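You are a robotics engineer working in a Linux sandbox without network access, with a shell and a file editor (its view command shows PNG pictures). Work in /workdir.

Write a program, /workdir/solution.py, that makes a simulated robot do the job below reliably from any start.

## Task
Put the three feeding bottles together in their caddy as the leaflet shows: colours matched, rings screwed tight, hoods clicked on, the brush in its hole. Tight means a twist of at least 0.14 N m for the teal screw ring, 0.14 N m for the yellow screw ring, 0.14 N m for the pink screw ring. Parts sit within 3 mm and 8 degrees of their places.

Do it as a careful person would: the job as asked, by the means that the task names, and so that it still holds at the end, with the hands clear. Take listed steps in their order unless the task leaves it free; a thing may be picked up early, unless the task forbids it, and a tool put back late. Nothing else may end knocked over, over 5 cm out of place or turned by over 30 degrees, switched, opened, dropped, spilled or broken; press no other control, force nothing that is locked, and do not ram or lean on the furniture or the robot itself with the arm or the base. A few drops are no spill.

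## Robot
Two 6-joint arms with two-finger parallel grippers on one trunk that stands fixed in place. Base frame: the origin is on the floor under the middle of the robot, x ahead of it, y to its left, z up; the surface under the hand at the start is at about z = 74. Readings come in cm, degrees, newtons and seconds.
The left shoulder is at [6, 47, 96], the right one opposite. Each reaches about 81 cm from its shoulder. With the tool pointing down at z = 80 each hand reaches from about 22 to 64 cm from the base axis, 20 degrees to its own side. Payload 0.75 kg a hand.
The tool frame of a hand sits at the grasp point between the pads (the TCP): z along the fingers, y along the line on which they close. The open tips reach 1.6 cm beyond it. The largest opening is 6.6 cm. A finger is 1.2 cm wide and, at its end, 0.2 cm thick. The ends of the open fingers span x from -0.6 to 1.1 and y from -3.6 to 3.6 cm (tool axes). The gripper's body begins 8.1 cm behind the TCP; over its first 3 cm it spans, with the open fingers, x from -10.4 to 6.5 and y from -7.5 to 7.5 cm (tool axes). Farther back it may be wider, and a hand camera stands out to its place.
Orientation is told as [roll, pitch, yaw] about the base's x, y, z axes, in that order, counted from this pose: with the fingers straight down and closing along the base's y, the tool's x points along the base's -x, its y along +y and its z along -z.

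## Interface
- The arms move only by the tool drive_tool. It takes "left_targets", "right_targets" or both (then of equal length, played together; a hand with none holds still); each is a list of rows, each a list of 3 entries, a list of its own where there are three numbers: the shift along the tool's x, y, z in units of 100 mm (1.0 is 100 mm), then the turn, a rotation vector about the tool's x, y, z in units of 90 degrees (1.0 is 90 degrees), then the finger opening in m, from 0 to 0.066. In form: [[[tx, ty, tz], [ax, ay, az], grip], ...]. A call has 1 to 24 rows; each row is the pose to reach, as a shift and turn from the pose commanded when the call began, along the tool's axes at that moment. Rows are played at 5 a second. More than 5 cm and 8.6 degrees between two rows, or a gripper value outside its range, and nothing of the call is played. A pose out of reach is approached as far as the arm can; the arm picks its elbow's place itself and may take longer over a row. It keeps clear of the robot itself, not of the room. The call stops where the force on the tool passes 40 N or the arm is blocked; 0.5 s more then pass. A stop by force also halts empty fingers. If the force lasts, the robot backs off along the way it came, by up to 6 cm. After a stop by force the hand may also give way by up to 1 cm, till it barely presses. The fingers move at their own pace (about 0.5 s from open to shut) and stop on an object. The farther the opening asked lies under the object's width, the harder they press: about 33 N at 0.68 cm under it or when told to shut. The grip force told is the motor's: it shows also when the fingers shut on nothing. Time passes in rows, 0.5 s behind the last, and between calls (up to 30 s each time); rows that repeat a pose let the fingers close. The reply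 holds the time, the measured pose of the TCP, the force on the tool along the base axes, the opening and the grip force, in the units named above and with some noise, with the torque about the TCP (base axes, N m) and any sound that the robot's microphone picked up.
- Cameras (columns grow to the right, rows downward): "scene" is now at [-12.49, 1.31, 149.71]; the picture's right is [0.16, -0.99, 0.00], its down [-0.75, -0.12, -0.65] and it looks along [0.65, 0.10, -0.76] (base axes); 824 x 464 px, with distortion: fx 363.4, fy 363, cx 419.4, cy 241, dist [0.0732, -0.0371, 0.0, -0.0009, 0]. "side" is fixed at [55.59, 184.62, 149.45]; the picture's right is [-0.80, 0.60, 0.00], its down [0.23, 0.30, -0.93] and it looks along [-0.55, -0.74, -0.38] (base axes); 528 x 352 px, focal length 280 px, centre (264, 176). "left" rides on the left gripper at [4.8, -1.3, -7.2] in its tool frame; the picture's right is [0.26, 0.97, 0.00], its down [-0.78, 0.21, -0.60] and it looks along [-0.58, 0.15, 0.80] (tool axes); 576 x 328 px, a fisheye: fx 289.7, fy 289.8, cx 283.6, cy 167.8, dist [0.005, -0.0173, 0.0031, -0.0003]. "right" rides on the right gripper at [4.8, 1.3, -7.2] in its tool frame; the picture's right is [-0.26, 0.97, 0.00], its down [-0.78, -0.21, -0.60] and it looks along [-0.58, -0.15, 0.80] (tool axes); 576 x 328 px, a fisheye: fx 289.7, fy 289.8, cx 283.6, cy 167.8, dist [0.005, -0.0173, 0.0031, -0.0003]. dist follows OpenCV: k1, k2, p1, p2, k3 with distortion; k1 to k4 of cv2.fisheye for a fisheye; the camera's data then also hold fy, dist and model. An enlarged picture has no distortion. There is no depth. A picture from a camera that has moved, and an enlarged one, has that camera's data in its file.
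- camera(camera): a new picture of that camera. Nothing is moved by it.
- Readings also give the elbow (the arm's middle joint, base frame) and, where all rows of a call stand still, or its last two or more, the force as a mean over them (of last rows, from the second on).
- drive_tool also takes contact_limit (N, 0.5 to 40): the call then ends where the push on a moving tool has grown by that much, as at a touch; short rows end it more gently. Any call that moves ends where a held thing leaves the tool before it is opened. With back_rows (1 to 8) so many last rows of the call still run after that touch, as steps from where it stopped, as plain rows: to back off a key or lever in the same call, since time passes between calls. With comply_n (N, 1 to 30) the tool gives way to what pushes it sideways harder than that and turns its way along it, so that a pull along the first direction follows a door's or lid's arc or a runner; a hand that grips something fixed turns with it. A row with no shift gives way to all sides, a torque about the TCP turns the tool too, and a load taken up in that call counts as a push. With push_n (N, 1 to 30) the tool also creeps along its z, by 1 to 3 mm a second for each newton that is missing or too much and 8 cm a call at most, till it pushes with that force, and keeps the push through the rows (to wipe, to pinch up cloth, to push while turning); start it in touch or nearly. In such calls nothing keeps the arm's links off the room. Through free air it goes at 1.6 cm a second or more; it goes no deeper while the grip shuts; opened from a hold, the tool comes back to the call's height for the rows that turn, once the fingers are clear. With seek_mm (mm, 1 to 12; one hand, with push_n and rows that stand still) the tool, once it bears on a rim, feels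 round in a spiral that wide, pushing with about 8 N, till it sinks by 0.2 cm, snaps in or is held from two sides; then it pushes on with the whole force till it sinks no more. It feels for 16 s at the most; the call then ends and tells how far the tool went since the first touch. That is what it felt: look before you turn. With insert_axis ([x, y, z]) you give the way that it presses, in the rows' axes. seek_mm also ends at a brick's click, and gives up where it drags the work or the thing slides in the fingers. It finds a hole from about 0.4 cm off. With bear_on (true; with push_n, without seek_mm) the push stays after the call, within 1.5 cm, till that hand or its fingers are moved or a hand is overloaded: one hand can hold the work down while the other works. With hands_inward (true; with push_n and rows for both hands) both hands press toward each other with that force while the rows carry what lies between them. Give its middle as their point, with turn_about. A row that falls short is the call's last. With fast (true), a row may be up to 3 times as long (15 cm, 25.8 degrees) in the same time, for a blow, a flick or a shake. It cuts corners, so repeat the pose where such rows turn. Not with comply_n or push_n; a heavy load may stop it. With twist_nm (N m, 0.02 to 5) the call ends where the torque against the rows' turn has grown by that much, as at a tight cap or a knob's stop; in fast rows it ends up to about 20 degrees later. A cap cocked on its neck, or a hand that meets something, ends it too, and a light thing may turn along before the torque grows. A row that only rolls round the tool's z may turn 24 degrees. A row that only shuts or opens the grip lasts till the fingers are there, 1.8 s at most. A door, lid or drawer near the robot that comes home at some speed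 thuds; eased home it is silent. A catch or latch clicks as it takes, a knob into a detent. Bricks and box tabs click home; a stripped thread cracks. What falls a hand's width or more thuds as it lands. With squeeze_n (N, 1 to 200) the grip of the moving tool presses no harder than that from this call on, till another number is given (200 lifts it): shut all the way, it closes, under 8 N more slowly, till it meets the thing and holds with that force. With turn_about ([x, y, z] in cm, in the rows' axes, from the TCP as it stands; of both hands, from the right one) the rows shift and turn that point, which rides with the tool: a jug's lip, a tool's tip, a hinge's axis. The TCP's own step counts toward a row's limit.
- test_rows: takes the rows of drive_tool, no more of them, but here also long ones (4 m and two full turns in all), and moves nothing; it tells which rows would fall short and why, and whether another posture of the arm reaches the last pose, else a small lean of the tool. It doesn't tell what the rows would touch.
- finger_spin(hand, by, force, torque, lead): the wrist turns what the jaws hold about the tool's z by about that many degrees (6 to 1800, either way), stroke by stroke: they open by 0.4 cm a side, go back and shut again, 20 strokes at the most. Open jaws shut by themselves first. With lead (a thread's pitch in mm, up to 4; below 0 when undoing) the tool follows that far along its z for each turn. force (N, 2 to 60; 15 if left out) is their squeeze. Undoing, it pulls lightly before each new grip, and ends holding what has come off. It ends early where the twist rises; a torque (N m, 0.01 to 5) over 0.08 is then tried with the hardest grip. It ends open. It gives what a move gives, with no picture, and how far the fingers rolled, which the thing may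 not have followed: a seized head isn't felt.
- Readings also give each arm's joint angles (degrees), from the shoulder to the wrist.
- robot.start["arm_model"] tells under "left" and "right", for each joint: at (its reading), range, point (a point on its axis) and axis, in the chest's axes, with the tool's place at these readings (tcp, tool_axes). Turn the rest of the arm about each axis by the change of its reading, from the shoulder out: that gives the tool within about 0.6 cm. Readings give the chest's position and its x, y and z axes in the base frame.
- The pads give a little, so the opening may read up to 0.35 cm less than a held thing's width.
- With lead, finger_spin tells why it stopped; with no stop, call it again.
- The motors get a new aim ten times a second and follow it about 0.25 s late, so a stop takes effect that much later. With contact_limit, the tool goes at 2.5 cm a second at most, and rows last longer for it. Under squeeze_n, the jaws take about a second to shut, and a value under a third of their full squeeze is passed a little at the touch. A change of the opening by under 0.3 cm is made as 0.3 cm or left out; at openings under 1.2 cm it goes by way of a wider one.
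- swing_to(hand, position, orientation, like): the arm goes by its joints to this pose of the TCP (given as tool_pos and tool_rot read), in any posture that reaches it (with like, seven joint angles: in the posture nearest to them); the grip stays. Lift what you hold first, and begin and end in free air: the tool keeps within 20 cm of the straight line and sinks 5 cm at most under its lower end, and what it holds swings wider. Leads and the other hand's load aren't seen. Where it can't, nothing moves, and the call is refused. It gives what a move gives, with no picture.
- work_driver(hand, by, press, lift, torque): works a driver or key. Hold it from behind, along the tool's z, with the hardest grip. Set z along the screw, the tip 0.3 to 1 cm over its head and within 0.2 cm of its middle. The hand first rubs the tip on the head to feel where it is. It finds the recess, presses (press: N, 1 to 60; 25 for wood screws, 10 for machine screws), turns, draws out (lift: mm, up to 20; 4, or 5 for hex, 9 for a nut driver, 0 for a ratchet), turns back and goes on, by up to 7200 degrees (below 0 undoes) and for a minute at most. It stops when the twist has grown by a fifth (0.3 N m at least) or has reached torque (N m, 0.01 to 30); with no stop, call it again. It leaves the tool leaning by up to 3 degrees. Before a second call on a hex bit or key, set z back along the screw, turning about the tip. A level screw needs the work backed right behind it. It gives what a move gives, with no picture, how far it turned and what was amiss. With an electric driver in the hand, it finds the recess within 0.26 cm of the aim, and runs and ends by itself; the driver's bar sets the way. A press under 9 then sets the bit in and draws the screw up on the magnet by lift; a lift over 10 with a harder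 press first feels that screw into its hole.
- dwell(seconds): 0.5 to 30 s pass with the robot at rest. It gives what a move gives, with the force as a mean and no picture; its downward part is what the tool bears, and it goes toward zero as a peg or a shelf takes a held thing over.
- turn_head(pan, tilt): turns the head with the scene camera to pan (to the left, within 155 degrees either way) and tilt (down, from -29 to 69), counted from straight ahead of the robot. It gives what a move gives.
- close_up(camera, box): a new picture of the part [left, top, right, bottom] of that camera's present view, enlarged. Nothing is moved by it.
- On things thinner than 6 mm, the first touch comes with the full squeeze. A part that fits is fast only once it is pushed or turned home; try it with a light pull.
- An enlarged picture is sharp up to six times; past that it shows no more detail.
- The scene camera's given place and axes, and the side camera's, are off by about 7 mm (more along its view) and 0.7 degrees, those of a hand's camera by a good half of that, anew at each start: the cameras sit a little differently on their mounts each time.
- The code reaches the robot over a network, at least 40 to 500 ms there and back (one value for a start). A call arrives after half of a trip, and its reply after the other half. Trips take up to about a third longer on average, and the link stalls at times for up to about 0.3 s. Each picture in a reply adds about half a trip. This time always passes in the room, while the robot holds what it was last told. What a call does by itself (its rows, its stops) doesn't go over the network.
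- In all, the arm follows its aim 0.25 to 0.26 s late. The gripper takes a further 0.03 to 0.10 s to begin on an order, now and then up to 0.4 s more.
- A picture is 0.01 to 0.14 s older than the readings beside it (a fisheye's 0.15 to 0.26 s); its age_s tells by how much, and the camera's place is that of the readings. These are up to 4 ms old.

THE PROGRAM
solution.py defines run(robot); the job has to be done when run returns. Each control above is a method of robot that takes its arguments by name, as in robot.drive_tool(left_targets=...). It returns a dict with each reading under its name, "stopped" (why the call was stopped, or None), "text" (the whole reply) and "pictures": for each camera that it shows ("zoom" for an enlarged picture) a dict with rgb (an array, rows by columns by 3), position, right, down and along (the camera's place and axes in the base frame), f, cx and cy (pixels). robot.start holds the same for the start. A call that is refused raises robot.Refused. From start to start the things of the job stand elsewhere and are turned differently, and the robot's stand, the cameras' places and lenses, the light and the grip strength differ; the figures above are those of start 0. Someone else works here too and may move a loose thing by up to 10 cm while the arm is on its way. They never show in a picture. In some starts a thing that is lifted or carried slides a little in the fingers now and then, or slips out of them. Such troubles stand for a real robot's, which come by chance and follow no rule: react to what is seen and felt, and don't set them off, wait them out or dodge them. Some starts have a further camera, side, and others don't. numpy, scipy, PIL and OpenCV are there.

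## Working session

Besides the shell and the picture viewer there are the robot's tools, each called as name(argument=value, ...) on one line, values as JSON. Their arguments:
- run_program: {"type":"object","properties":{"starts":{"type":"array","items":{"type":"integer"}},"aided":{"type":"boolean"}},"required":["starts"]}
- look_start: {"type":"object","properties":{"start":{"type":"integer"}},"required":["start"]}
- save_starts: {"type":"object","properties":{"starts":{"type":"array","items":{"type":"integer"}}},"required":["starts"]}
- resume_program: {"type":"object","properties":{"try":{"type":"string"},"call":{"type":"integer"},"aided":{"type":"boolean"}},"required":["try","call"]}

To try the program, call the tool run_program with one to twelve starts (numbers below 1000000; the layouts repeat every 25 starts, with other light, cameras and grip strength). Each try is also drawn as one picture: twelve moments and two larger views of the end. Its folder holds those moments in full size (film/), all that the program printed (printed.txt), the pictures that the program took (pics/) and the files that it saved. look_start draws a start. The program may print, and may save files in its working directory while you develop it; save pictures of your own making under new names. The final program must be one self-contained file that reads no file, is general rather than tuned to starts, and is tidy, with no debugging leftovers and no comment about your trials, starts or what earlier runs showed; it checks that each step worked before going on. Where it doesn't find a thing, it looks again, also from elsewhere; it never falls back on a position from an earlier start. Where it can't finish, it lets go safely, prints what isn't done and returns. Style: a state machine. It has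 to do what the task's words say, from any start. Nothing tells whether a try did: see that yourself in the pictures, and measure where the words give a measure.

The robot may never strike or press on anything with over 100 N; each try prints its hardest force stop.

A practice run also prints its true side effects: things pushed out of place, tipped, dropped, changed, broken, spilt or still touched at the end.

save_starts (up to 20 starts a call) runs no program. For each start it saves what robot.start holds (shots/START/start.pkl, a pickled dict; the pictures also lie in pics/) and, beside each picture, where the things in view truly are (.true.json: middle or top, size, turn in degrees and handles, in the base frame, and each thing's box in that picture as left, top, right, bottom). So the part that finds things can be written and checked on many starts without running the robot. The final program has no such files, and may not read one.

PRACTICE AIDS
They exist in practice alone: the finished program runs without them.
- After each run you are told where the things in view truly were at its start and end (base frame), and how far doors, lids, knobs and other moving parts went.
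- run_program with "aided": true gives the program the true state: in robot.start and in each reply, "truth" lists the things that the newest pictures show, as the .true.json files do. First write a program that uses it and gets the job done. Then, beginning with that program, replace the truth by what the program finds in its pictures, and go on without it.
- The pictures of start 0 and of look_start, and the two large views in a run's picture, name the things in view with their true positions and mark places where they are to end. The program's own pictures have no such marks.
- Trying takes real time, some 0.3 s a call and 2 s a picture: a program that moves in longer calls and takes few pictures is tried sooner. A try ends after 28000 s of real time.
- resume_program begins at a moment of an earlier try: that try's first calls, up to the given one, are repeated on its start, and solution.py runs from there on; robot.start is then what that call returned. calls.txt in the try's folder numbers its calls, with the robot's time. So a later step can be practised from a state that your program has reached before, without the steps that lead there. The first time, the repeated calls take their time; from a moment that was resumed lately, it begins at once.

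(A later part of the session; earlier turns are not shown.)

```bash
cd /workdir && cat src/d_parts.py
```

```text
# ---------------------------------------------------------------- the parts

class Shape:
    """A solid of revolution about z, given by its outline of (radius, height) points."""

    STEP, FLOOR = 0.05, -8.0

    def __init__(self, outline):
        self.outline = a = np.array(outline, float)
        self.width = a[:, 0].max()
        self.centre = np.array([0, 0, (a[:, 1].min() + a[:, 1].max()) / 2])
        self.radius = norm(a - self.centre[1:]).max()
        grid = np.stack(np.meshgrid(np.arange(0, 11, self.STEP), np.arange(self.FLOOR, 20, self.STEP)), -1)
        least, inside = np.full(grid.shape[:2], np.inf), np.zeros(grid.shape[:2], bool)
        for p, q in zip(a, np.roll(a, -1, 0)):
            if p[0] > 0 or q[0] > 0:
                share = np.clip((grid - p) @ (q - p) / ((q - p) @ (q - p)), 0, 1)
                least = np.minimum(least, norm(grid - p - share[..., None] * (q - p)))
            if p[1] != q[1]:
                share = (grid[..., 1] + 1e-6 - p[1]) / (q[1] - p[1])
                inside ^= (share >= 0) & (share < 1) & (grid[..., 0] < p[0] + share * (q[0] - p[0]))
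        self.table = np.where(inside, -least, least).astype(np.float32)

    def distance(self, points):
        """Signed distance of points in the shape's own axes."""
        at = [(points[..., 2] - self.FLOOR) / self.STEP, np.hypot(points[..., 0], points[..., 1]) / self.STEP]
        return map_coordinates(self.table, at, order=1, mode="nearest", prefilter=False)

    def graze(self, eyes, rays, step=0.16):
        """How near each ray passes (below zero: through it), where, and the normal there; in own axes."""
        eyes = np.broadcast_to(eyes, rays.shape)
        depth = np.sum((self.centre - eyes) * rays, -1)
        rows = np.arange(len(rays))
        for offsets in (np.arange(-self.radius, self.radius + step, step), np.linspace(-step, step, 9)):
            depths = depth[:, None] + offsets
            d = self.distance(eyes[:, None] + depths[..., None] * rays[:, None])
            depth = depths[rows, d.argmin(1)]
        touch = eyes + depth[:, None] * rays
        across = unit(np.cross(rays, [0.31, 0.52, 0.79]))
        normal = sum(way * (self.distance(touch + 0.03 * way) - self.distance(touch - 0.03 * way))[:, None] / 0.06
                     for way in (across, np.cross(rays, across)))
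        return d.min(1), touch, normal

    def skin(self, spacing):
        """Points spread over the surface."""
        points = []
        for p, q in zip(self.outline, self.outline[1:]):
            for r, z in np.linspace(p, q, int(norm(q - p) / spacing) + 1, endpoint=False):
                count = int(2 * math.pi * r / spacing) + 1
                points.append(about(2, np.arange(count) * 360 / count)[:, :, 0] * r + [0, 0, z])
        return np.vstack(points)


class Sleeve:
    """The coloured cup round a bottle's foot. Only its outside shows; the clear wall bleaches the rest."""

    width, low, high = 2.7, 0.05, 4.58
    centre = np.array([0, 0, (low + high) / 2])
    radius = math.hypot(width, (high - low) / 2)

    def graze(self, eyes, rays, step=None):
        eyes = np.broadcast_to(eyes, rays.shape)
        level = np.maximum(norm(rays[:, :2]), 1e-3)
        nearest = eyes - rays * (np.sum(eyes[:, :2] * rays[:, :2], 1) / level ** 2)[:, None]
        aside = norm(nearest[:, :2])
        chord = rays * (np.sqrt(np.maximum(self.width ** 2 - aside ** 2, 0)) / level)[:, None]
        entry, leaving = nearest - chord, nearest + chord
        by_bottom = (eyes[:, 2] < self.low) & (entry[:, 2] < self.centre[2])
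        entry = np.where(by_bottom[:, None], leaving, entry)
        entry[by_bottom, 2] = np.minimum(entry[by_bottom, 2], self.centre[2] - 0.01)
        outward = unit(entry * [1, 1, 0])
        rim = unit(np.cross(rays, np.cross(UP, outward)))
        rim = rim * np.sign(rim[:, 2:] * (entry[:, 2:] - self.centre[2]))
        end = np.where(entry[:, 2] > self.centre[2], self.high, self.low)
        over = (entry[:, 2] - end) * rim[:, 2]
        at_rim = (over > aside - self.width)[:, None]
        return (np.maximum(over, aside - self.width),
                np.where(at_rim, self.width * outward + end[:, None] * UP, nearest),
                np.where(at_rim, rim, unit(nearest * [1, 1, 0])))


OUTLINES = {
    "bottle": [(0, 0), (2.5, 0), (2.7, 0.2), (2.7, 8.2), (2.1, 9.3), (2.1, 10.8), (1.7, 10.8), (1.7, 9.2),
               (2.4, 8.0), (2.4, 0.3), (0, 0.3)],
    "vent": [(0, 0), (0.3, 0), (0.4, 0.12), (0.4, 5.4), (1.45, 5.4), (1.65, 5.7), (1.65, 6.2), (2.0, 6.2),
             (2.0, 6.5), (1.06, 6.5), (1.06, 7.28), (0.9, 7.5), (0, 7.5)],
    "teat": [(0, 0), (2.0, 0), (2.0, 0.33), (1.48, 0.33), (1.48, 1.4), (1.4, 1.63), (0.58, 2.55), (0.55, 3.15),
             (0.59, 3.55), (0.55, 3.75), (0.3, 4.0), (0, 4.0)],
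    "ring": [(2.15, 0), (2.5, 0), (2.58, 0.1), (2.58, 1.92), (2.5, 2.0), (2.2, 2.0), (2.2, 2.62), (2.1, 2.7),
             (1.55, 2.7), (1.55, 2.3), (2.0, 2.3), (2.15, 1.9)],
    "hood": [(0, 0), (2.55, 0), (2.55, 2.7), (2.0, 3.95), (1.7, 4.2), (0, 4.2)],
    "brush": [(0, 0), (0.45, 0), (0.6, 0.2), (0.6, 6.6), (0.3, 7.5), (0.15, 8.2), (1.0, 8.3), (1.0, 10.2),
              (0.4, 11.8), (0, 11.8)],
}
BODIES = {kind: Shape(outline) for kind, outline in OUTLINES.items()}
SOLID_BOTTLE = Shape(OUTLINES["bottle"][:6] + [(0, 10.8)])
PAINTED = dict(BODIES, bottle=Sleeve(), brush=Shape(OUTLINES["brush"][:5] + [(0, 7.5)]))
PAINTS = {"bottle": COLOURS, "vent": ["purple"] * 3, "teat": ["tan"] * 3, "ring": COLOURS, "hood": COLOURS,
          "brush": ["orange"]}
SKINS = {kind: shape.skin(0.6) for kind, shape in BODIES.items()}
# The ways in which a part can rest on a level top: the angle of its axis from the vertical.
RESTS = {"bottle": (0, 90), "vent": (75, 0), "teat": (0, 113), "ring": (0, 180, 90), "hood": (0, 180, 90),
         "brush": (0, 88)}


def resting(kind, place, tilt, azimuth=0.0):
    """The pose of a part that rests with its middle over a place on a level top."""
    axes = about(2, azimuth) @ about(1, tilt)
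    middle = axes @ BODIES[kind].centre
    return pose(axes, np.asarray(place) - [middle[0], middle[1], (SKINS[kind] @ axes[2]).min()])


def fit_shape(shape, start, eyes, rays, scales, spread=(3, 3, 3, 30, 30, 30)):
    """Move a shape till the rays graze it; spread tells how far it may lie from its start.

    All outlines may lie a pixel or so too far in or out. Gives the pose and the share of the rays that fit."""
    middle = pose(position=shape.centre)
    first = at = start @ middle
    stiffness = np.diag(np.r_[spread, 0.001] ** -2)
    for scale in scales:
        axes = at[:3, :3]
        own_eyes, own_rays = (eyes - at[:3, 3]) @ axes + shape.centre, rays @ axes
        miss, touch, normal = shape.graze(own_eyes, own_rays, max(0.12, min(scale, 0.3)))
        slope = np.c_[normal @ axes.T, np.radians(np.cross(touch - shape.centre, normal)) @ axes.T,
                      norm(touch - own_eyes)]
        weight = 60 / len(rays) / scale ** 2 / (1 + (miss / scale) ** 2) ** 2
        drift = np.r_[at[:3, 3] - first[:3, 3], turn_of(axes @ first[:3, :3].T), 0]
        at = nudged(at, np.linalg.solve(slope.T @ (weight[:, None] * slope) + stiffness,
                                        slope.T @ (weight * miss) - stiffness @ drift)[:6])
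    return at @ inverse(middle), np.mean(1 / (1 + (miss / scale) ** 2))


def edge_rays(views, masks, centre, radius, most):
    """Eyes and rays of the masks' outlines that pass near a point."""
    eyes, rays = [np.zeros((0, 3))], [np.zeros((0, 3))]
    for view, mask in zip(views, masks):
        found = view.rays(view.outline(mask))
        found = found[(norm(np.cross(centre - view.eye, found)) < radius) & (found @ (centre - view.eye) > 0)]
        rays.append(found[np.random.default_rng(0).permutation(len(found))[:most]])
        eyes.append(np.tile(view.eye, (len(rays[-1]), 1)))
    return np.vstack(eyes), np.vstack(rays)


def middle_of(kind, place):
    return apply(place, PAINTED[kind].centre[None])[0]


def passing(shape, place, eye, rays, within=0.7):
    """For each ray: how near it passes a placed shape, and at what depth."""
    centre = apply(place, shape.centre[None])[0] - eye
    miss, depth = norm(np.cross(centre, rays)) - shape.radius, rays @ centre
    near = (miss < within) & (depth > 0)
    miss[~near] = np.maximum(miss[~near], within)
    if near.any():
        own_eye = (eye - place[:3, 3]) @ place[:3, :3]
        miss[near], touch, _ = shape.graze(own_eye, rays[near] @ place[:3, :3], 0.25)
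        depth[near] = norm(touch - own_eye)
    return miss, depth


def refined(kind, place, views, masks, spread, scales=(0.4, 0.25, 0.15, 0.1, 0.07, 0.05, 0.05)):
    """A part's pose fitted to the outlines near it, and the share of them that fits."""
    shape = PAINTED[kind]
    eyes, rays = edge_rays(views, masks, middle_of(kind, place), shape.radius + 0.3 + 2 * scales[0],
                           60 + 240 // len(views))
    return fit_shape(shape, place, eyes, rays, scales, spread) if len(rays) > 15 else (place, 0.0)


def right_way_round(kind, place, views):
    """A lying bottle's sleeve looks much alike both ways round; the clear body tells which is right."""
    if kind != "bottle" or abs(place[2, 2]) > 0.7:
        return place
    heights = np.linspace(5.0, 10.6, 28)
    widths = np.interp(heights, [8.2, 9.3], [2.7, 2.05])

    def evidence(bottle):
        steps, line = [], apply(bottle, heights[:, None] * UP)
        for view in views:
            across = unit(np.cross(bottle[:3, 2], line - view.eye))
            for side in (1, -1):
                offsets = side * (widths[:, None] + np.linspace(-0.3, 0.2, 9))
                pixels = view.pixels(line[:, None] + offsets[..., None] * across[:, None])
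                shades = view.sample(view.hsv[2], pixels)[view.shows(~view.blind, pixels).all(1)]
                steps += list(abs(shades[:, 2:] - shades[:, :-2]).max(1))
        return np.percentile(steps, 40) if len(steps) > 10 else 0.012

    return max((place, place @ pose(about(0, 180), [0, 0, Sleeve.low + Sleeve.high])), key=evidence)
```

```bash
cd /workdir && cat src/e_scene.py
```

```text
# ---------------------------------------------------------------- the scene

# The caddy stands on a mat that carries three pegs and the brush's stand (in the caddy's first axes).
MAT_LOW, MAT_HIGH = np.array([-22.2, -38.3, -4.0]), np.array([10.9, 33.6, -3.0])
PEG = Shape([(0, 0), (1.05, 0), (1.05, 5.5), (0, 5.5)])
BRUSH_STAND = Shape([(0.65, 0), (1.2, 0), (1.2, 2), (0.65, 2)])
POSTS = [(PEG, (-16.0, 20.25)), (PEG, (-5.5, 20.25)), (PEG, (5.0, 20.25)), (BRUSH_STAND, (-15.0, -14.8))]
# The leaflet leans back; its axes start at the middle one of the three discs printed on it.
DISC_LEVEL, DISC_RADIUS, DISC_PITCH, LEAFLET_LEAN = 1.15, 1.6, 5.1, 29
LEAFLET_LOW, LEAFLET_HIGH = np.array([0, -12.4, -5.8]), np.array([12, 29.8, 25.0])
# The plate that carries the arms, with the margin that the robot keeps from it (in the base frame).
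ROBOT_PLATE = np.array([[-25, -64, 70], [17.8, 64, 83.8]])
# Room that is kept out of until it has been seen.
UNSEEN = np.array([[-35, -70, -4], [40, 70, 9.5]])
LEAFLET_UNSEEN = np.array([[16, -40, -4], [40, 40, 22]])


class Part:
    def __init__(self, kind, paint):
        self.kind, self.paint = kind, paint
        self.pose = None
        self.seated = False
        self.hole = None
        self.fast = False
        self.turned = 0.0

    def __str__(self):
        return f"{self.paint} {self.kind}"

    @property
    def middle(self):
        return middle_of(self.kind, self.pose)

    @property
    def done(self):
        return self.seated and (self.fast or self.kind not in ("ring", "hood"))


class Scene:
    """What is known of the work place: the fixtures and where each part is."""

    def __init__(self, caddy):
        self.parts = [Part(kind, paint) for kind, paints in PAINTS.items() for paint in paints]
        self.boxes = {"unseen": (caddy, *UNSEEN), "leaflet": (caddy, *LEAFLET_UNSEEN)}
        self.anchor(caddy)

    def anchor(self, caddy):
        """Put the fixtures where this pose of the caddy has them."""
        self.caddy = self.frame = caddy
        self.table, self.mat = caddy[2, 3] + MAT_LOW[2], caddy[2, 3] + MAT_HIGH[2]
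        self.boxes.update(caddy=(caddy, CADDY_LOW, CADDY_HIGH), mat=(caddy, MAT_LOW, MAT_HIGH),
                          robot=(pose(), *ROBOT_PLATE))
        self.posts = [(shape, caddy @ pose(position=[*place, MAT_HIGH[2]])) for shape, place in POSTS]

    def move_caddy(self, caddy):
        """The caddy has slid to this pose, with all that sits in it."""
        for part in self.parts:
            if part.seated:
                part.pose = caddy @ inverse(self.caddy) @ part.pose
        self.caddy = caddy
        self.boxes["caddy"] = (caddy, CADDY_LOW, CADDY_HIGH)

    def local(self, point):
        return (point - self.frame[:3, 3]) @ self.frame[:3, :3]

    def spot(self, x, y, z=MAT_HIGH[2]):
        return self.frame[:3, 3] + self.frame[:3, :3] @ [x, y, z]

    def floor_at(self, point):
        local = self.local(point)[:2]
        return self.mat if np.all((local > MAT_LOW[:2]) & (local < MAT_HIGH[:2])) else self.table

    def find_leaflet(self, views):
        rows = [row_of_dots(view, self.caddy[2, 3] + DISC_LEVEL, DISC_RADIUS, DISC_PITCH) for view in views]
        rows = [row[0] for row in rows if row and 10 < self.local(row[0][:3, 3])[0] < 29]
        if rows:
            row = np.median(rows, 0)
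            axes = about(2, math.degrees(math.atan2(row[1, 0], row[0, 0]))) @ about(1, LEAFLET_LEAN)
            self.boxes["leaflet"] = (pose(axes, row[:3, 3]), LEAFLET_LOW, LEAFLET_HIGH)

    # -- room

    def height(self, points):
        """The distance of points from the table and the mat."""
        return self.clearance(points, ["caddy", "leaflet", "unseen", "robot", PEG, BRUSH_STAND, *self.parts])

    def solids(self, without=()):
        return ([post for post in self.posts if post[0] not in without]
                + [(BODIES[part.kind], part.pose) for part in self.parts
                   if part.pose is not None and part not in without])

    def clearance(self, points, without=(), cap=6.0):
        """The distance of points from everything known, up to a cap."""
        flat = points.reshape(-1, 3)
        least = np.minimum(flat[:, 2] - self.table, cap) if "table" not in without else np.full(len(flat), cap)
        for name, (place, low, high) in self.boxes.items():
            if name not in without:
                beyond = abs(apply(inverse(place), flat) - (low + high) / 2) - (high - low) / 2
                near = np.maximum(np.maximum(beyond[:, 0], beyond[:, 1]), beyond[:, 2]) < cap
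                beyond = beyond[near]
                least[near] = np.minimum(least[near], norm(np.maximum(beyond, 0)) + np.minimum(beyond.max(1), 0))
        x, y, z = flat.T.copy()
        for shape, place in self.solids(without):
            centre, reach = apply(place, shape.centre[None])[0], shape.radius + cap
            near = np.flatnonzero(z < centre[2] + reach)
            near = near[(x[near] - centre[0]) ** 2 + (y[near] - centre[1]) ** 2 < reach ** 2]
            if len(near):
                least[near] = np.minimum(least[near], shape.distance(apply(inverse(place), flat[near])))
        return least.reshape(points.shape[:-1])

    def hidden(self, eye, rays, depths, without=()):
        """Which rays meet something known before their depth."""
        blocked = np.zeros(len(rays), bool)
        for shape, place in self.solids(without):
            miss, depth = passing(shape, place, eye, rays, 0.1)
            blocked |= (miss < 0.1) & (depth < depths)
        for name, (place, low, high) in self.boxes.items():
            way = rays @ place[:3, :3] + 1e-9
            crossings = (np.array([low, high])[:, None] - apply(inverse(place), eye[None])) / way
            enters, leaves = crossings.min(0).max(1), crossings.max(0).min(1)
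            blocked |= (enters < leaves) & (enters > 0) & (enters < depths) & (name not in without)
        return blocked

    def can_rest(self, kind, place):
        """Whether a part at this pose touches something and sinks into nothing."""
        skin = apply(place, SKINS[kind])
        hollow = ["caddy"] * (kind in ("bottle", "brush")) + [part for part in self.parts if part.seated]
        return self.clearance(skin).min() < 0.7 and self.clearance(skin, hollow).min() > -0.9

    # -- finding the parts

    def agreement(self, kind, place, views, masks, without=()):
        """How well a placed part covers its colour (0 to 1), and how many views' worth of it is in sight."""
        shape, centre = PAINTED[kind], middle_of(kind, place)
        spots = np.stack(np.meshgrid(*[np.linspace(-1, 1, 30) * (shape.radius + 0.6)] * 2, [0]), -1).reshape(-1, 3)
        hits = total = sight = 0.0
        for view, mask in zip(views, masks):
            points = centre + spots @ frame_on(centre - view.eye).T
            if not view.inside(view.pixels(points)).any():
                continue
            miss, depth = passing(shape, place, view.eye, unit(points - view.eye))
            points, miss, depth = points[miss < 0.5], miss[miss < 0.5], depth[miss < 0.5]
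            pixels, within = view.pixels(points), miss < 0
            painted = view.shows(mask, pixels)
            plain = view.shows(view.readable if kind == "ring" else ~view.blind, pixels)
            if (plain & within).any():
                plain &= (painted & within) | ~self.hidden(view.eye, unit(points - view.eye), depth, without)
                hits += np.sum(painted & within) / within.sum()
                total += np.sum(plain & (within | painted)) / within.sum()
                sight += np.sum(plain & within) / within.sum()
        return hits / max(total, 0.05), sight

    def unexplained(self, view, paint, without=()):
        """The pixels of a colour that no known part accounts for."""
        mask = view.masks[paint]
        pixels = np.argwhere(mask[1::3, 1::3])
        taken = np.zeros(mask[1::3, 1::3].shape, np.uint8)
        for part in self.parts:
            if part.paint == paint and part.pose is not None and part not in without and len(pixels):
                shape = SOLID_BOTTLE if part.kind == "bottle" else BODIES[part.kind]
                rays = view.rays(3 * pixels[:, ::-1] + 1)
                under = passing(shape, part.pose, view.eye, rays, 0.2)[0] < 0.15
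                for upper in without if part.seated else ():
                    under &= passing(BODIES[upper.kind], upper.pose, view.eye, rays)[0] > 0.5
                taken[tuple(pixels[under].T)] = 1
        taken = cv2.dilate(cv2.resize(taken, mask.shape[::-1], interpolation=cv2.INTER_NEAREST), np.ones((5, 5)))
        return mask & (taken == 0)

    def patches(self, views, masks):
        """The thickest points of coloured patches over the work place, thickest first: (view number, pixel)."""
        found = []
        for number, (view, mask) in enumerate(zip(views, masks)):
            whole = filled(mask).astype(np.uint8)
            thickness = cv2.distanceTransform(whole, cv2.DIST_L2, 3)
            count, labels, stats, _ = cv2.connectedComponentsWithStats(whole)
            for label in np.flatnonzero(stats[1:, 4] > 60) + 1:
                pixel = np.unravel_index(np.argmax(thickness * (labels == label)), mask.shape)
                place = view.on_level(pixel[::-1], self.table + 3)
                scale, local = norm(place - view.eye) / view.lens["f"], self.local(place)
                if (stats[label, 4] * scale ** 2 > 2.4 and thickness[pixel] * scale > 0.3
                        and MAT_LOW[0] - 7 < local[0] < 38 and abs(local[1]) < 66):
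                    found.append((-thickness[pixel] * scale, number, pixel[::-1]))
        return [(number, np.array(pixel, float)) for _, number, pixel in sorted(found)]

    def guesses(self, kinds, view, mask, pixel):
        """Placed parts whose outline fits the patch at a pixel of one view: (kind, pose)."""
        floor = self.floor_at(view.on_level(pixel, self.table + 2.5))
        eyes, rays = edge_rays([view], [mask], view.on_level(pixel, floor + 2), 4 + 3 * ("vent" in kinds), 100)
        fits = {}
        for kind in kinds if len(rays) > 15 else ():
            shape = PAINTED[kind]
            for tilt in RESTS[kind]:
                for azimuth in range(0, 360, 45) if tilt % 180 else [0]:
                    start = resting(kind, [0, 0, floor], tilt, azimuth)
                    thick = apply(start, np.array([[0, 0, 6.2 if kind == "vent" else shape.centre[2]]]))[0]
                    if kind == "bottle":
                        thick -= shape.width * unit(np.cross(start[:3, 2], np.cross(view.rays(pixel), start[:3, 2])))
                    start = shifted(start, view.on_level(pixel, thick[2]) - thick)
                    place, share = fit_shape(shape, start, eyes, rays, (1.2, 0.8, 0.5, 0.3, 0.2, 0.12),
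                                             (3, 3, 0.25, 6, 6, 30))
                    fits.setdefault((kind, tilt), []).append((share, kind, place))
        fits = [max(same, key=lambda fit: fit[0]) for same in fits.values()]
        best = max([fit[0] for fit in fits], default=0)
        return [fit[1:] for fit in fits if fit[0] > max(0.25, 0.7 * best)]

    def judged(self, kind, place, views, masks, **options):
        """A pose fitted to all the views, and its merit; None where it does not hold up."""
        place, share = refined(kind, place, views, masks, **options)
        turned = right_way_round(kind, place, views)
        if turned is not place:
            place, share = refined(kind, turned, views, masks, **options)
        cover, sight = self.agreement(kind, place, views, masks)
        if cover < 0.64 or sight < 0.5 or not self.can_rest(kind, place):
            return None
        return cover + 0.3 * share - 0.04 / sight + 0.03 * (place[2, 2] > 0.85), kind, place

    def candidates(self, paint, views, former):
        """Placed parts that would explain the patches of a colour, best first: (merit, kind, pose)."""
        masks = [self.unexplained(view, paint) for view in views]
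        kinds = [kind for kind in PAINTS if paint in PAINTS[kind]]
        found = [self.judged(kind, place, views, masks, spread=(1, 1, 0.3, 6, 6, 6)) for kind, place in former]
        tried = []
        for number, pixel in self.patches(views, masks):
            view = views[number]
            spot, ray = view.on_level(pixel, self.table + 3), view.rays(pixel)
            settled = any(fit and fit[0] > 1.05 and norm(np.cross(middle_of(*fit[1:]) - view.eye, ray)) < 3.2
                          for fit in found[len(former):])
            if not settled and sum(norm(spot - old) < 2.5 for old in tried) < 3:
                tried.append(spot)
                found += [self.judged(kind, place, views, masks, spread=(3, 3, 0.6, 10, 10, 10))
                          for kind, place in self.guesses(kinds, view, masks[number], pixel)]
        return sorted(filter(None, found), key=lambda fit: -fit[0])

    def search(self, paint, views, former, out_of_sight):
        """Give the patches of a colour to the parts that are lost or out of sight; gives the parts found."""
        free = [part for part in self.parts if part.paint == paint and (part.pose is None or part in out_of_sight)]
        known = [(part.kind, former[part]) for part in free if part in former]
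        found, spots = [], []
        for merit, kind, place in self.candidates(paint, views, known) if free else ():
            spot = middle_of(kind, place)

            def remoteness(part):
                if part in former:
                    return norm(middle_of(kind, former[part]) - spot)
                return 15 if part.pose is None else 20 + norm(part.middle - spot)

            if all(norm(spot - other) > 3.2 for other in spots):
                spots.append(spot)
                owners = [part for part in free if part.kind == kind and part not in found
                          and (part.pose is None or merit > 0.95)]
                if owners:
                    found.append(min(owners, key=remoteness))
                    found[-1].pose = place
        return found

    def observe(self, views, target=None):
        """Bring the loose parts up to date with these views; gives those that were seen."""
        seen, out_of_sight, former = [], [], {}
        for part in self.parts:
            if part.pose is not None and not part.seated:
                masks = [self.unexplained(view, part.paint, [part]) for view in views]
                cover, sight = self.agreement(part.kind, part.pose, views, masks, [part])
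                if sight < 0.5:
                    out_of_sight.append(part)
                elif cover > 0.8 and part is not target:
                    seen.append(part)
                else:
                    former[part] = part.pose
        for part in former:
            part.pose = None
        paints = dict.fromkeys(part.paint for part in self.parts)
        while paints:
            found = [part for paint in paints for part in self.search(paint, views, former, out_of_sight)]
            seen, out_of_sight = seen + found, [part for part in out_of_sight if part not in found]
            paints = dict.fromkeys(part.paint for part in self.parts if part.pose is None and found)
        return seen
```

```bash
cd /workdir && cat src/f_plan.py
```

```text
# ---------------------------------------------------------------- planning

def hand_balls(arm, opening):
    """Balls (x, y, z, radius) in tool axes that fill the hand; those of its body include a margin."""
    levels = FINGER.reshape(3, 4, 3)[::-1]
    balls = []
    for z in (1.47, 1.0, 0.35, -0.6, -1.9, -3.6):
        (back, inner), (front, outer) = [[np.interp(z, levels[:, 0, 2], levels[:, corner, axis]) for axis in (0, 1)]
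                                         for corner in (0, 3)]
        radius = (outer - inner) / 2
        balls += [[x, side * (opening / 2 + inner + radius), z, radius]
                  for x in np.linspace(back + radius, front - radius, 3) for side in (1, -1)]
    balls += [[x, side * (opening / 2 + 1.6), -6.3, 1.8] for x in (-1.6, 0.6) for side in (1, -1)]
    balls += [[x, y, -9.2, 2.0] for x in (-2.3, 1.3) for y in np.linspace(-6.3, 6.3, 7)]
    balls += [[5.1, -1.3 * arm.side, -7.5, 2.3], [3.8, -1.3 * arm.side, -10, 2.3]]
    balls += [[x, 0, -11.4, 3.4] for x in (-9.7, -7, -4)] + [[0, 0, z, 4.2] for z in (-13, -16.5, -20)]
    return np.array(balls)


class Hold:
    """A way to hold a part. The fingers close across its axis; slant is their angle from that axis.

    Their tips reach past the axis by depth. Where they come from the part's top they stay above its
    height low, from its bottom under high; with low equal to high they aim at that height."""

    def __init__(self, slant, roll, low, high, depth, width, play, cost, seats):
        axes = pointing(0, slant, roll)
        reach = depth * math.cos(math.radians(slant)) + 0.65 * math.sin(math.radians(slant)) * np.sign(90.1 - slant)
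        self.height = (low if slant <= 90 else high) + reach * (low != high)
        self.tool = pose(axes, self.height * UP - axes @ [0.2, 0, 1.6 - depth])
        self.slant, self.roll, self.width, self.cost, self.seats = slant, roll, width, cost, seats
        self.opening = min(width + play, FULL_OPENING)


def holds_on(low, high, depth, width, slants, best, cost=0.0, seats=(0, 180), play=1.8):
    return [Hold(slant, roll, low, high, depth, width, play, cost + abs(slant - best) / 25 + roll / 180,
                 roll in seats and slant < 80) for slant in slants for roll in (0, 180)]


def tight_holds(heights, width, slants, depth=0.5):
    return [hold for height in heights
            for hold in holds_on(height, height, depth, width, range(*slants, 5), 90, 3.0, (), 1.0)]


STEEP = (0, 15, 25, 35, 45, 55, 65)
HOLDS = {
    "bottle": (holds_on(4.9, 8.0, 1.5, 5.4, (25, 35, 45, 55, 65, 75, 90, 105, 120, 135), 40, seats=[0])
               + holds_on(2.5, 5.0, 1.2, 5.4, (45, 60, 75, 90, 105, 120, 130, 140), 90, 0.5, ())),
    "vent": (holds_on(6.62, 7.5, 0.7, 2.1, STEEP, 30)
             + holds_on(6.35, 6.35, 0.7, 4.0, (30, 45, 60, 75, 90, 105, 120, 135), 75, 1.0, (), 1.4)
             + holds_on(3.6, 3.6, 0.5, 0.8, (70, 80, 90, 100, 110, 120, 135), 90, 1.5, (), 1.3)),
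    "teat": (holds_on(0.45, 1.4, 0.9, 2.96, STEEP, 25)
             + holds_on(2.6, 3.9, 0.6, 1.15, (50, 70, 90, 110), 60, 2.5)),
    "ring": holds_on(0.35, 2.0, 0.9, 5.16, STEEP + (115, 135, 150), 25),
    "hood": holds_on(0.6, 3.0, 1.0, 5.1, STEEP + (115, 135, 150), 25),
    "brush": holds_on(4.0, 6.0, 1.2, 1.2, (35, 45, 55, 65, 75, 90, 110, 130), 45),
}
# Shallower holds for getting a part out of a tight corner.
TIGHT_HOLDS = {
    "bottle": tight_holds((2.0, 4.0, 7.0), 5.4, (30, 150), 0.8),
    "vent": (tight_holds([7.3], 2.1, (20, 70)) + tight_holds([6.35], 4.0, (20, 150))
             + tight_holds((2.5, 3.5, 4.2), 0.8, (55, 145), 0.4)),
    "teat": tight_holds([1.2], 2.96, (0, 70)) + tight_holds([3.3], 1.15, (15, 130)),
    "ring": tight_holds([1.55], 5.16, (0, 180)) + tight_holds([2.55], 4.4, (20, 60), 0.4),
    "hood": tight_holds((1.6, 2.2), 5.1, (0, 180), 0.6),
    "brush": tight_holds((3.0, 5.0), 1.2, (40, 140)),
}
TURNING_HOLDS = holds_on(0.35, 2.0, 1.1, 5.16, range(0, 75, 10), 0, play=1.0)
PUSHING_HOLDS = holds_on(4.25, 5.0, 0, 0, STEEP, 0, play=0)
STROKE_STEP, LONGEST_STROKE = 5, 120
STANDOFF, LIFT = 7.0, 3.0
RELAY_RESTS = {"bottle": (0, 90), "vent": (75,), "teat": (0,), "ring": (0,), "hood": (0,), "brush": (88,)}
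RELAY_COST = 6.0
WHOLE_BOTTLE = Shape([(0, 0), (2.7, 0), (2.7, 14), (1.7, 15.4), (0, 15.4)])


class Planner:
    """Chooses holds, places to set a part down on its way, and paths."""

    def __init__(self, scene, arms):
        self.scene, self.arms = scene, arms

    def grasp_cost(self, arm, hold, tools, part, place, rise):
        """How awkward it is to take or leave a part at a place from these tool poses; infinite if it cannot be."""
        cost = np.full(len(tools), np.inf)
        able = np.flatnonzero((tools[:, 2, 2] < -0.2) & (arm.ease(tools) > 0))
        if len(able):
            tools, balls = tools[able], hand_balls(arm, hold.opening)
            ease = arm.ease(np.stack([tools, backed(tools, STANDOFF), shifted(tools, rise * UP)])).min(0)
            points = apply(np.stack([backed(tools, d) for d in (0, 1.5, 3.5, 6)]), balls[:, :3])
            room = (self.scene.clearance(points, [part, "table", "mat"]) - balls[:, 3]).min((0, 2))
            own = (BODIES[part.kind].distance(apply(inverse(place), points)) - balls[:, 3]).min((0, 2))
            ground = (self.scene.height(points[0]) - balls[:, 3]).min(1)
            awkward = (6 * np.maximum(1 - room, 0) ** 2 + 8 * np.maximum(0.25 - ground, 0)
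                       + 20 * np.maximum(0.08 - own, 0) + np.maximum(1 - ease, 0)
                       + abs(arm.joints_for(tools)[0][:, 3]) / 80 + 2 * abs(tools[:, 2, 1]))
            cost[able] = np.where((ease > 0) & (np.min([room, ground, own], 0) > -0.3), awkward, np.inf)
        return cost

    def grasps(self, part, place, holds, rise=LIFT, step=10):
        """For each arm and hold, the least cost of a grasp at a place."""
        around = place @ pose(about(2, np.arange(0, 360, step)))
        return np.array([[self.grasp_cost(arm, hold, around @ hold.tool, part, place, rise).min() + hold.cost / 2
                          for hold in holds] for arm in self.arms])

    def grasp(self, arm, hold, part, place, rise=LIFT, near=None):
        """The best tool pose for a hold at a place; with near, one that differs little from that pose."""
        tools = place @ pose(about(2, np.arange(0, 360, 2.5))) @ hold.tool
        cost = self.grasp_cost(arm, hold, tools, part, place, rise)
        if near is not None:
            cost += norm(turn_of(tools[:, :3, :3] @ near[:3, :3].T)) / 12
        if not np.isfinite(cost.min()):
            raise Setback(f"there is no room for the {arm.name} hand at the {part}")
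        return tools[cost.argmin()]

    def best_hold(self, part, holds):
        """The arm and the hold that serve best at a part where it is."""
        costs = self.grasps(part, part.pose, holds)
        i, j = np.unravel_index(costs.argmin(), costs.shape)
        return self.arms[i], holds[j]

    def resting_place(self, arm, hold, part):
        """A free place on which a held part can be put down as it is held."""
        places = self.free_places(part, 8)
        costs = [self.grasps(part, place, [hold])[self.arms.index(arm), 0] for place in places]
        return places[np.argmin(costs)] if np.isfinite(min(costs, default=np.inf)) else None

    def stroke(self, ring):
        """The best arm and hold for turning a ring, and the tool poses of its longest clockwise stroke."""
        around = ring.pose @ pose(about(2, -np.arange(0, 360, STROKE_STEP)))
        best, most = None, 0
        for arm, hold in itertools.product(self.arms, TURNING_HOLDS):
            tools = around @ hold.tool
            fine = (self.grasp_cost(arm, hold, tools, ring, ring.pose, -1.5) < 3) & (arm.ease(tools) > 0.5)
            fine &= abs(arm.joints_for(tools)[0][:, 4]) > 25
            runs = np.cumprod([np.roll(fine, -k) for k in range(LONGEST_STROKE // STROKE_STEP + 1)], 0).sum(0)
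            firsts = np.flatnonzero(runs == runs.max())
            merit = STROKE_STEP * (runs.max() - 1) - hold.slant - hold.roll / 9
            if runs.max() > 6 and (best is None or merit > most):
                best, most = (arm, hold, np.roll(tools, -firsts[len(firsts) // 2], 0)[:runs.max()]), merit
        if best is None:
            raise Setback(f"there is no room to turn the {ring}")
        return best

    def openings(self, part):
        """The holds that come into question for a part as it lies, and their costs for each arm."""
        holds = HOLDS[part.kind]
        costs = self.grasps(part, part.pose, holds, step=5)
        if costs.min() > 5:
            tight = self.grasps(part, part.pose, TIGHT_HOLDS[part.kind], step=5)
            best = np.argsort(tight.min(0))[:10]
            holds, costs = holds + [TIGHT_HOLDS[part.kind][k] for k in best], np.c_[costs, tight[:, best]]
        return holds, costs

    def free_places(self, part, count=5):
        """Poses in which a part can be set down with room round it."""
        scene = self.scene
        spots = np.array([scene.spot(x, y) for x in np.arange(-17, 2, 2.0) for y in np.arange(-32, 29, 2.0)])
        room = scene.clearance(spots + UP, [part, "table", "mat"], 8.0)
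        merit = room - 0.04 * norm((spots - [40, 0, 0])[:, :2])
        places = []
        for _ in range(count):
            best = np.argmax(merit)
            merit[norm(spots - spots[best]) < 9] = -np.inf
            for tilt in RELAY_RESTS[part.kind]:
                for azimuth in range(0, 360, 30) if tilt else [0]:
                    place = resting(part.kind, spots[best], tilt, azimuth)
                    skin = apply(place, SKINS[part.kind])
                    if (scene.clearance(skin, [part, "table", "mat"]).min() > 1.0
                            and scene.local(skin)[:, 0].min() > MAT_LOW[0]):
                        places.append(place)
        return places

    def walled_in(self, part, seats):
        """Whether the bottles, once they stand at their seats, would be in the way of taking a part."""
        posts, now = self.scene.posts, self.openings(part)[1].min()
        self.scene.posts = posts + [(WHOLE_BOTTLE, seat) for seat in seats]
        later = self.openings(part)[1].min()
        self.scene.posts = posts
        return later > now + 2

    def first_move(self, part, seat, rise, shunned, aside=False):
        """The first move of the cheapest way to a seat: (arm, hold, place to put the part), or None.

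        shunned lists the arms and holds that have failed. With aside, that move only sets the part down in the open."""
        holds, start = self.openings(part)
        start += [[shunned.count((arm, hold)) * 3 for hold in holds] for arm in self.arms]
        places = [seat]
        costs = [self.grasps(part, seat, holds, rise) + [0 if hold.seats else np.inf for hold in holds]]
        if aside or (start + costs[0]).min() > RELAY_COST + 2:
            places += self.free_places(part)
            costs += [self.grasps(part, place, holds) for place in places[1:]]
        costs = np.array(costs)
        steps = (costs[:, None] + costs[None]).min((2, 3)) + RELAY_COST
        onward = np.r_[0, np.full(len(places) - 1, np.inf)]
        for _ in range(3):
            onward = np.minimum(onward, (steps + onward).min(1))
        total = start + costs + onward[:, None, None]
        total[0] += np.inf if aside else 0
        k, i, j = np.unravel_index(total.argmin(), total.shape)
        return (self.arms[i], holds[j], places[k]) if np.isfinite(total.min()) else None

    # -- paths and places to look from

    def room(self, balls, tools, without=()):
        """How near balls that ride with the tool come to anything, for each tool pose."""
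        return (self.scene.clearance(apply(tools, balls[:, :3]), without) - balls[:, 3]).min(-1)

    def route(self, arm, goal, balls, without=()):
        """Joint angles to pass on the way to a goal. The arm rears up at the shoulder as far as it needs to."""
        start, end = arm.q, arm.joints_for(goal)[0]
        ends = self.room(balls, arm.tool_at(np.array([start, end])), without)
        rear = np.array([0, -1.0, 0, 0, 0, 0])
        best, most = None, -np.inf
        for first, last in sorted(itertools.product((0, 5, 11, 18, 27, 38, 50), repeat=2), key=sum):
            corners = [start] + [start + first * rear] * (first > 0) + [end + last * rear] * (last > 0) + [end]
            tools = arm.tool_at(np.vstack([np.linspace(a, b, int(abs(b - a).max() / 2.5) + 2)
                                           for a, b in zip(corners, corners[1:])]))
            away = norm(tools[:, None, :3, 3] - tools[[0, -1], :3, 3])
            wanted = np.minimum((np.minimum(ends, 1.0) - 0.3 + 0.15 * away).min(1), 1.5)
            spare = (self.room(balls, tools, without) - wanted).min()
            if spare > most:
                best, most = corners[1:], spare
            if spare > 0:
                break
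        return best

    def viewpoints(self, arm, target, distances, balls, rolls=(0,), without=()):
        """Tool poses with room round them that look at a target, and the camera's places there."""
        tools = np.vstack([looking_at(arm, target, distance, np.arange(-180, 180, 10), tilt, roll)
                           for distance in distances for tilt in range(0, 70, 10) for roll in rolls])
        tools = tools[(arm.ease(tools) > 0.3) & (abs(arm.joints_for(tools)[0][:, 3]) < 70)]
        tools = tools[self.room(balls, tools, without) > 1.5]
        return tools, (tools @ arm.camera_mount())[:, :3, 3]

    def overview(self, arm, target, distance, swing, slope=0.6):
        """A tool pose that looks down on a target from the arm's side of it, swung round it by an angle."""
        for farther in (0, -6, 6, 14, 24):
            tools, eyes = self.viewpoints(arm, target, [distance + farther], hand_balls(arm, arm.gap))
            if len(tools):
                outward = about(2, swing) @ unit((target - arm.shoulder) * [1, 1, 0])
                return tools[np.argmin(angle(target - eyes, slope * outward - UP))]
        raise Setback(f"the {arm.name} hand finds no place to look from")
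```

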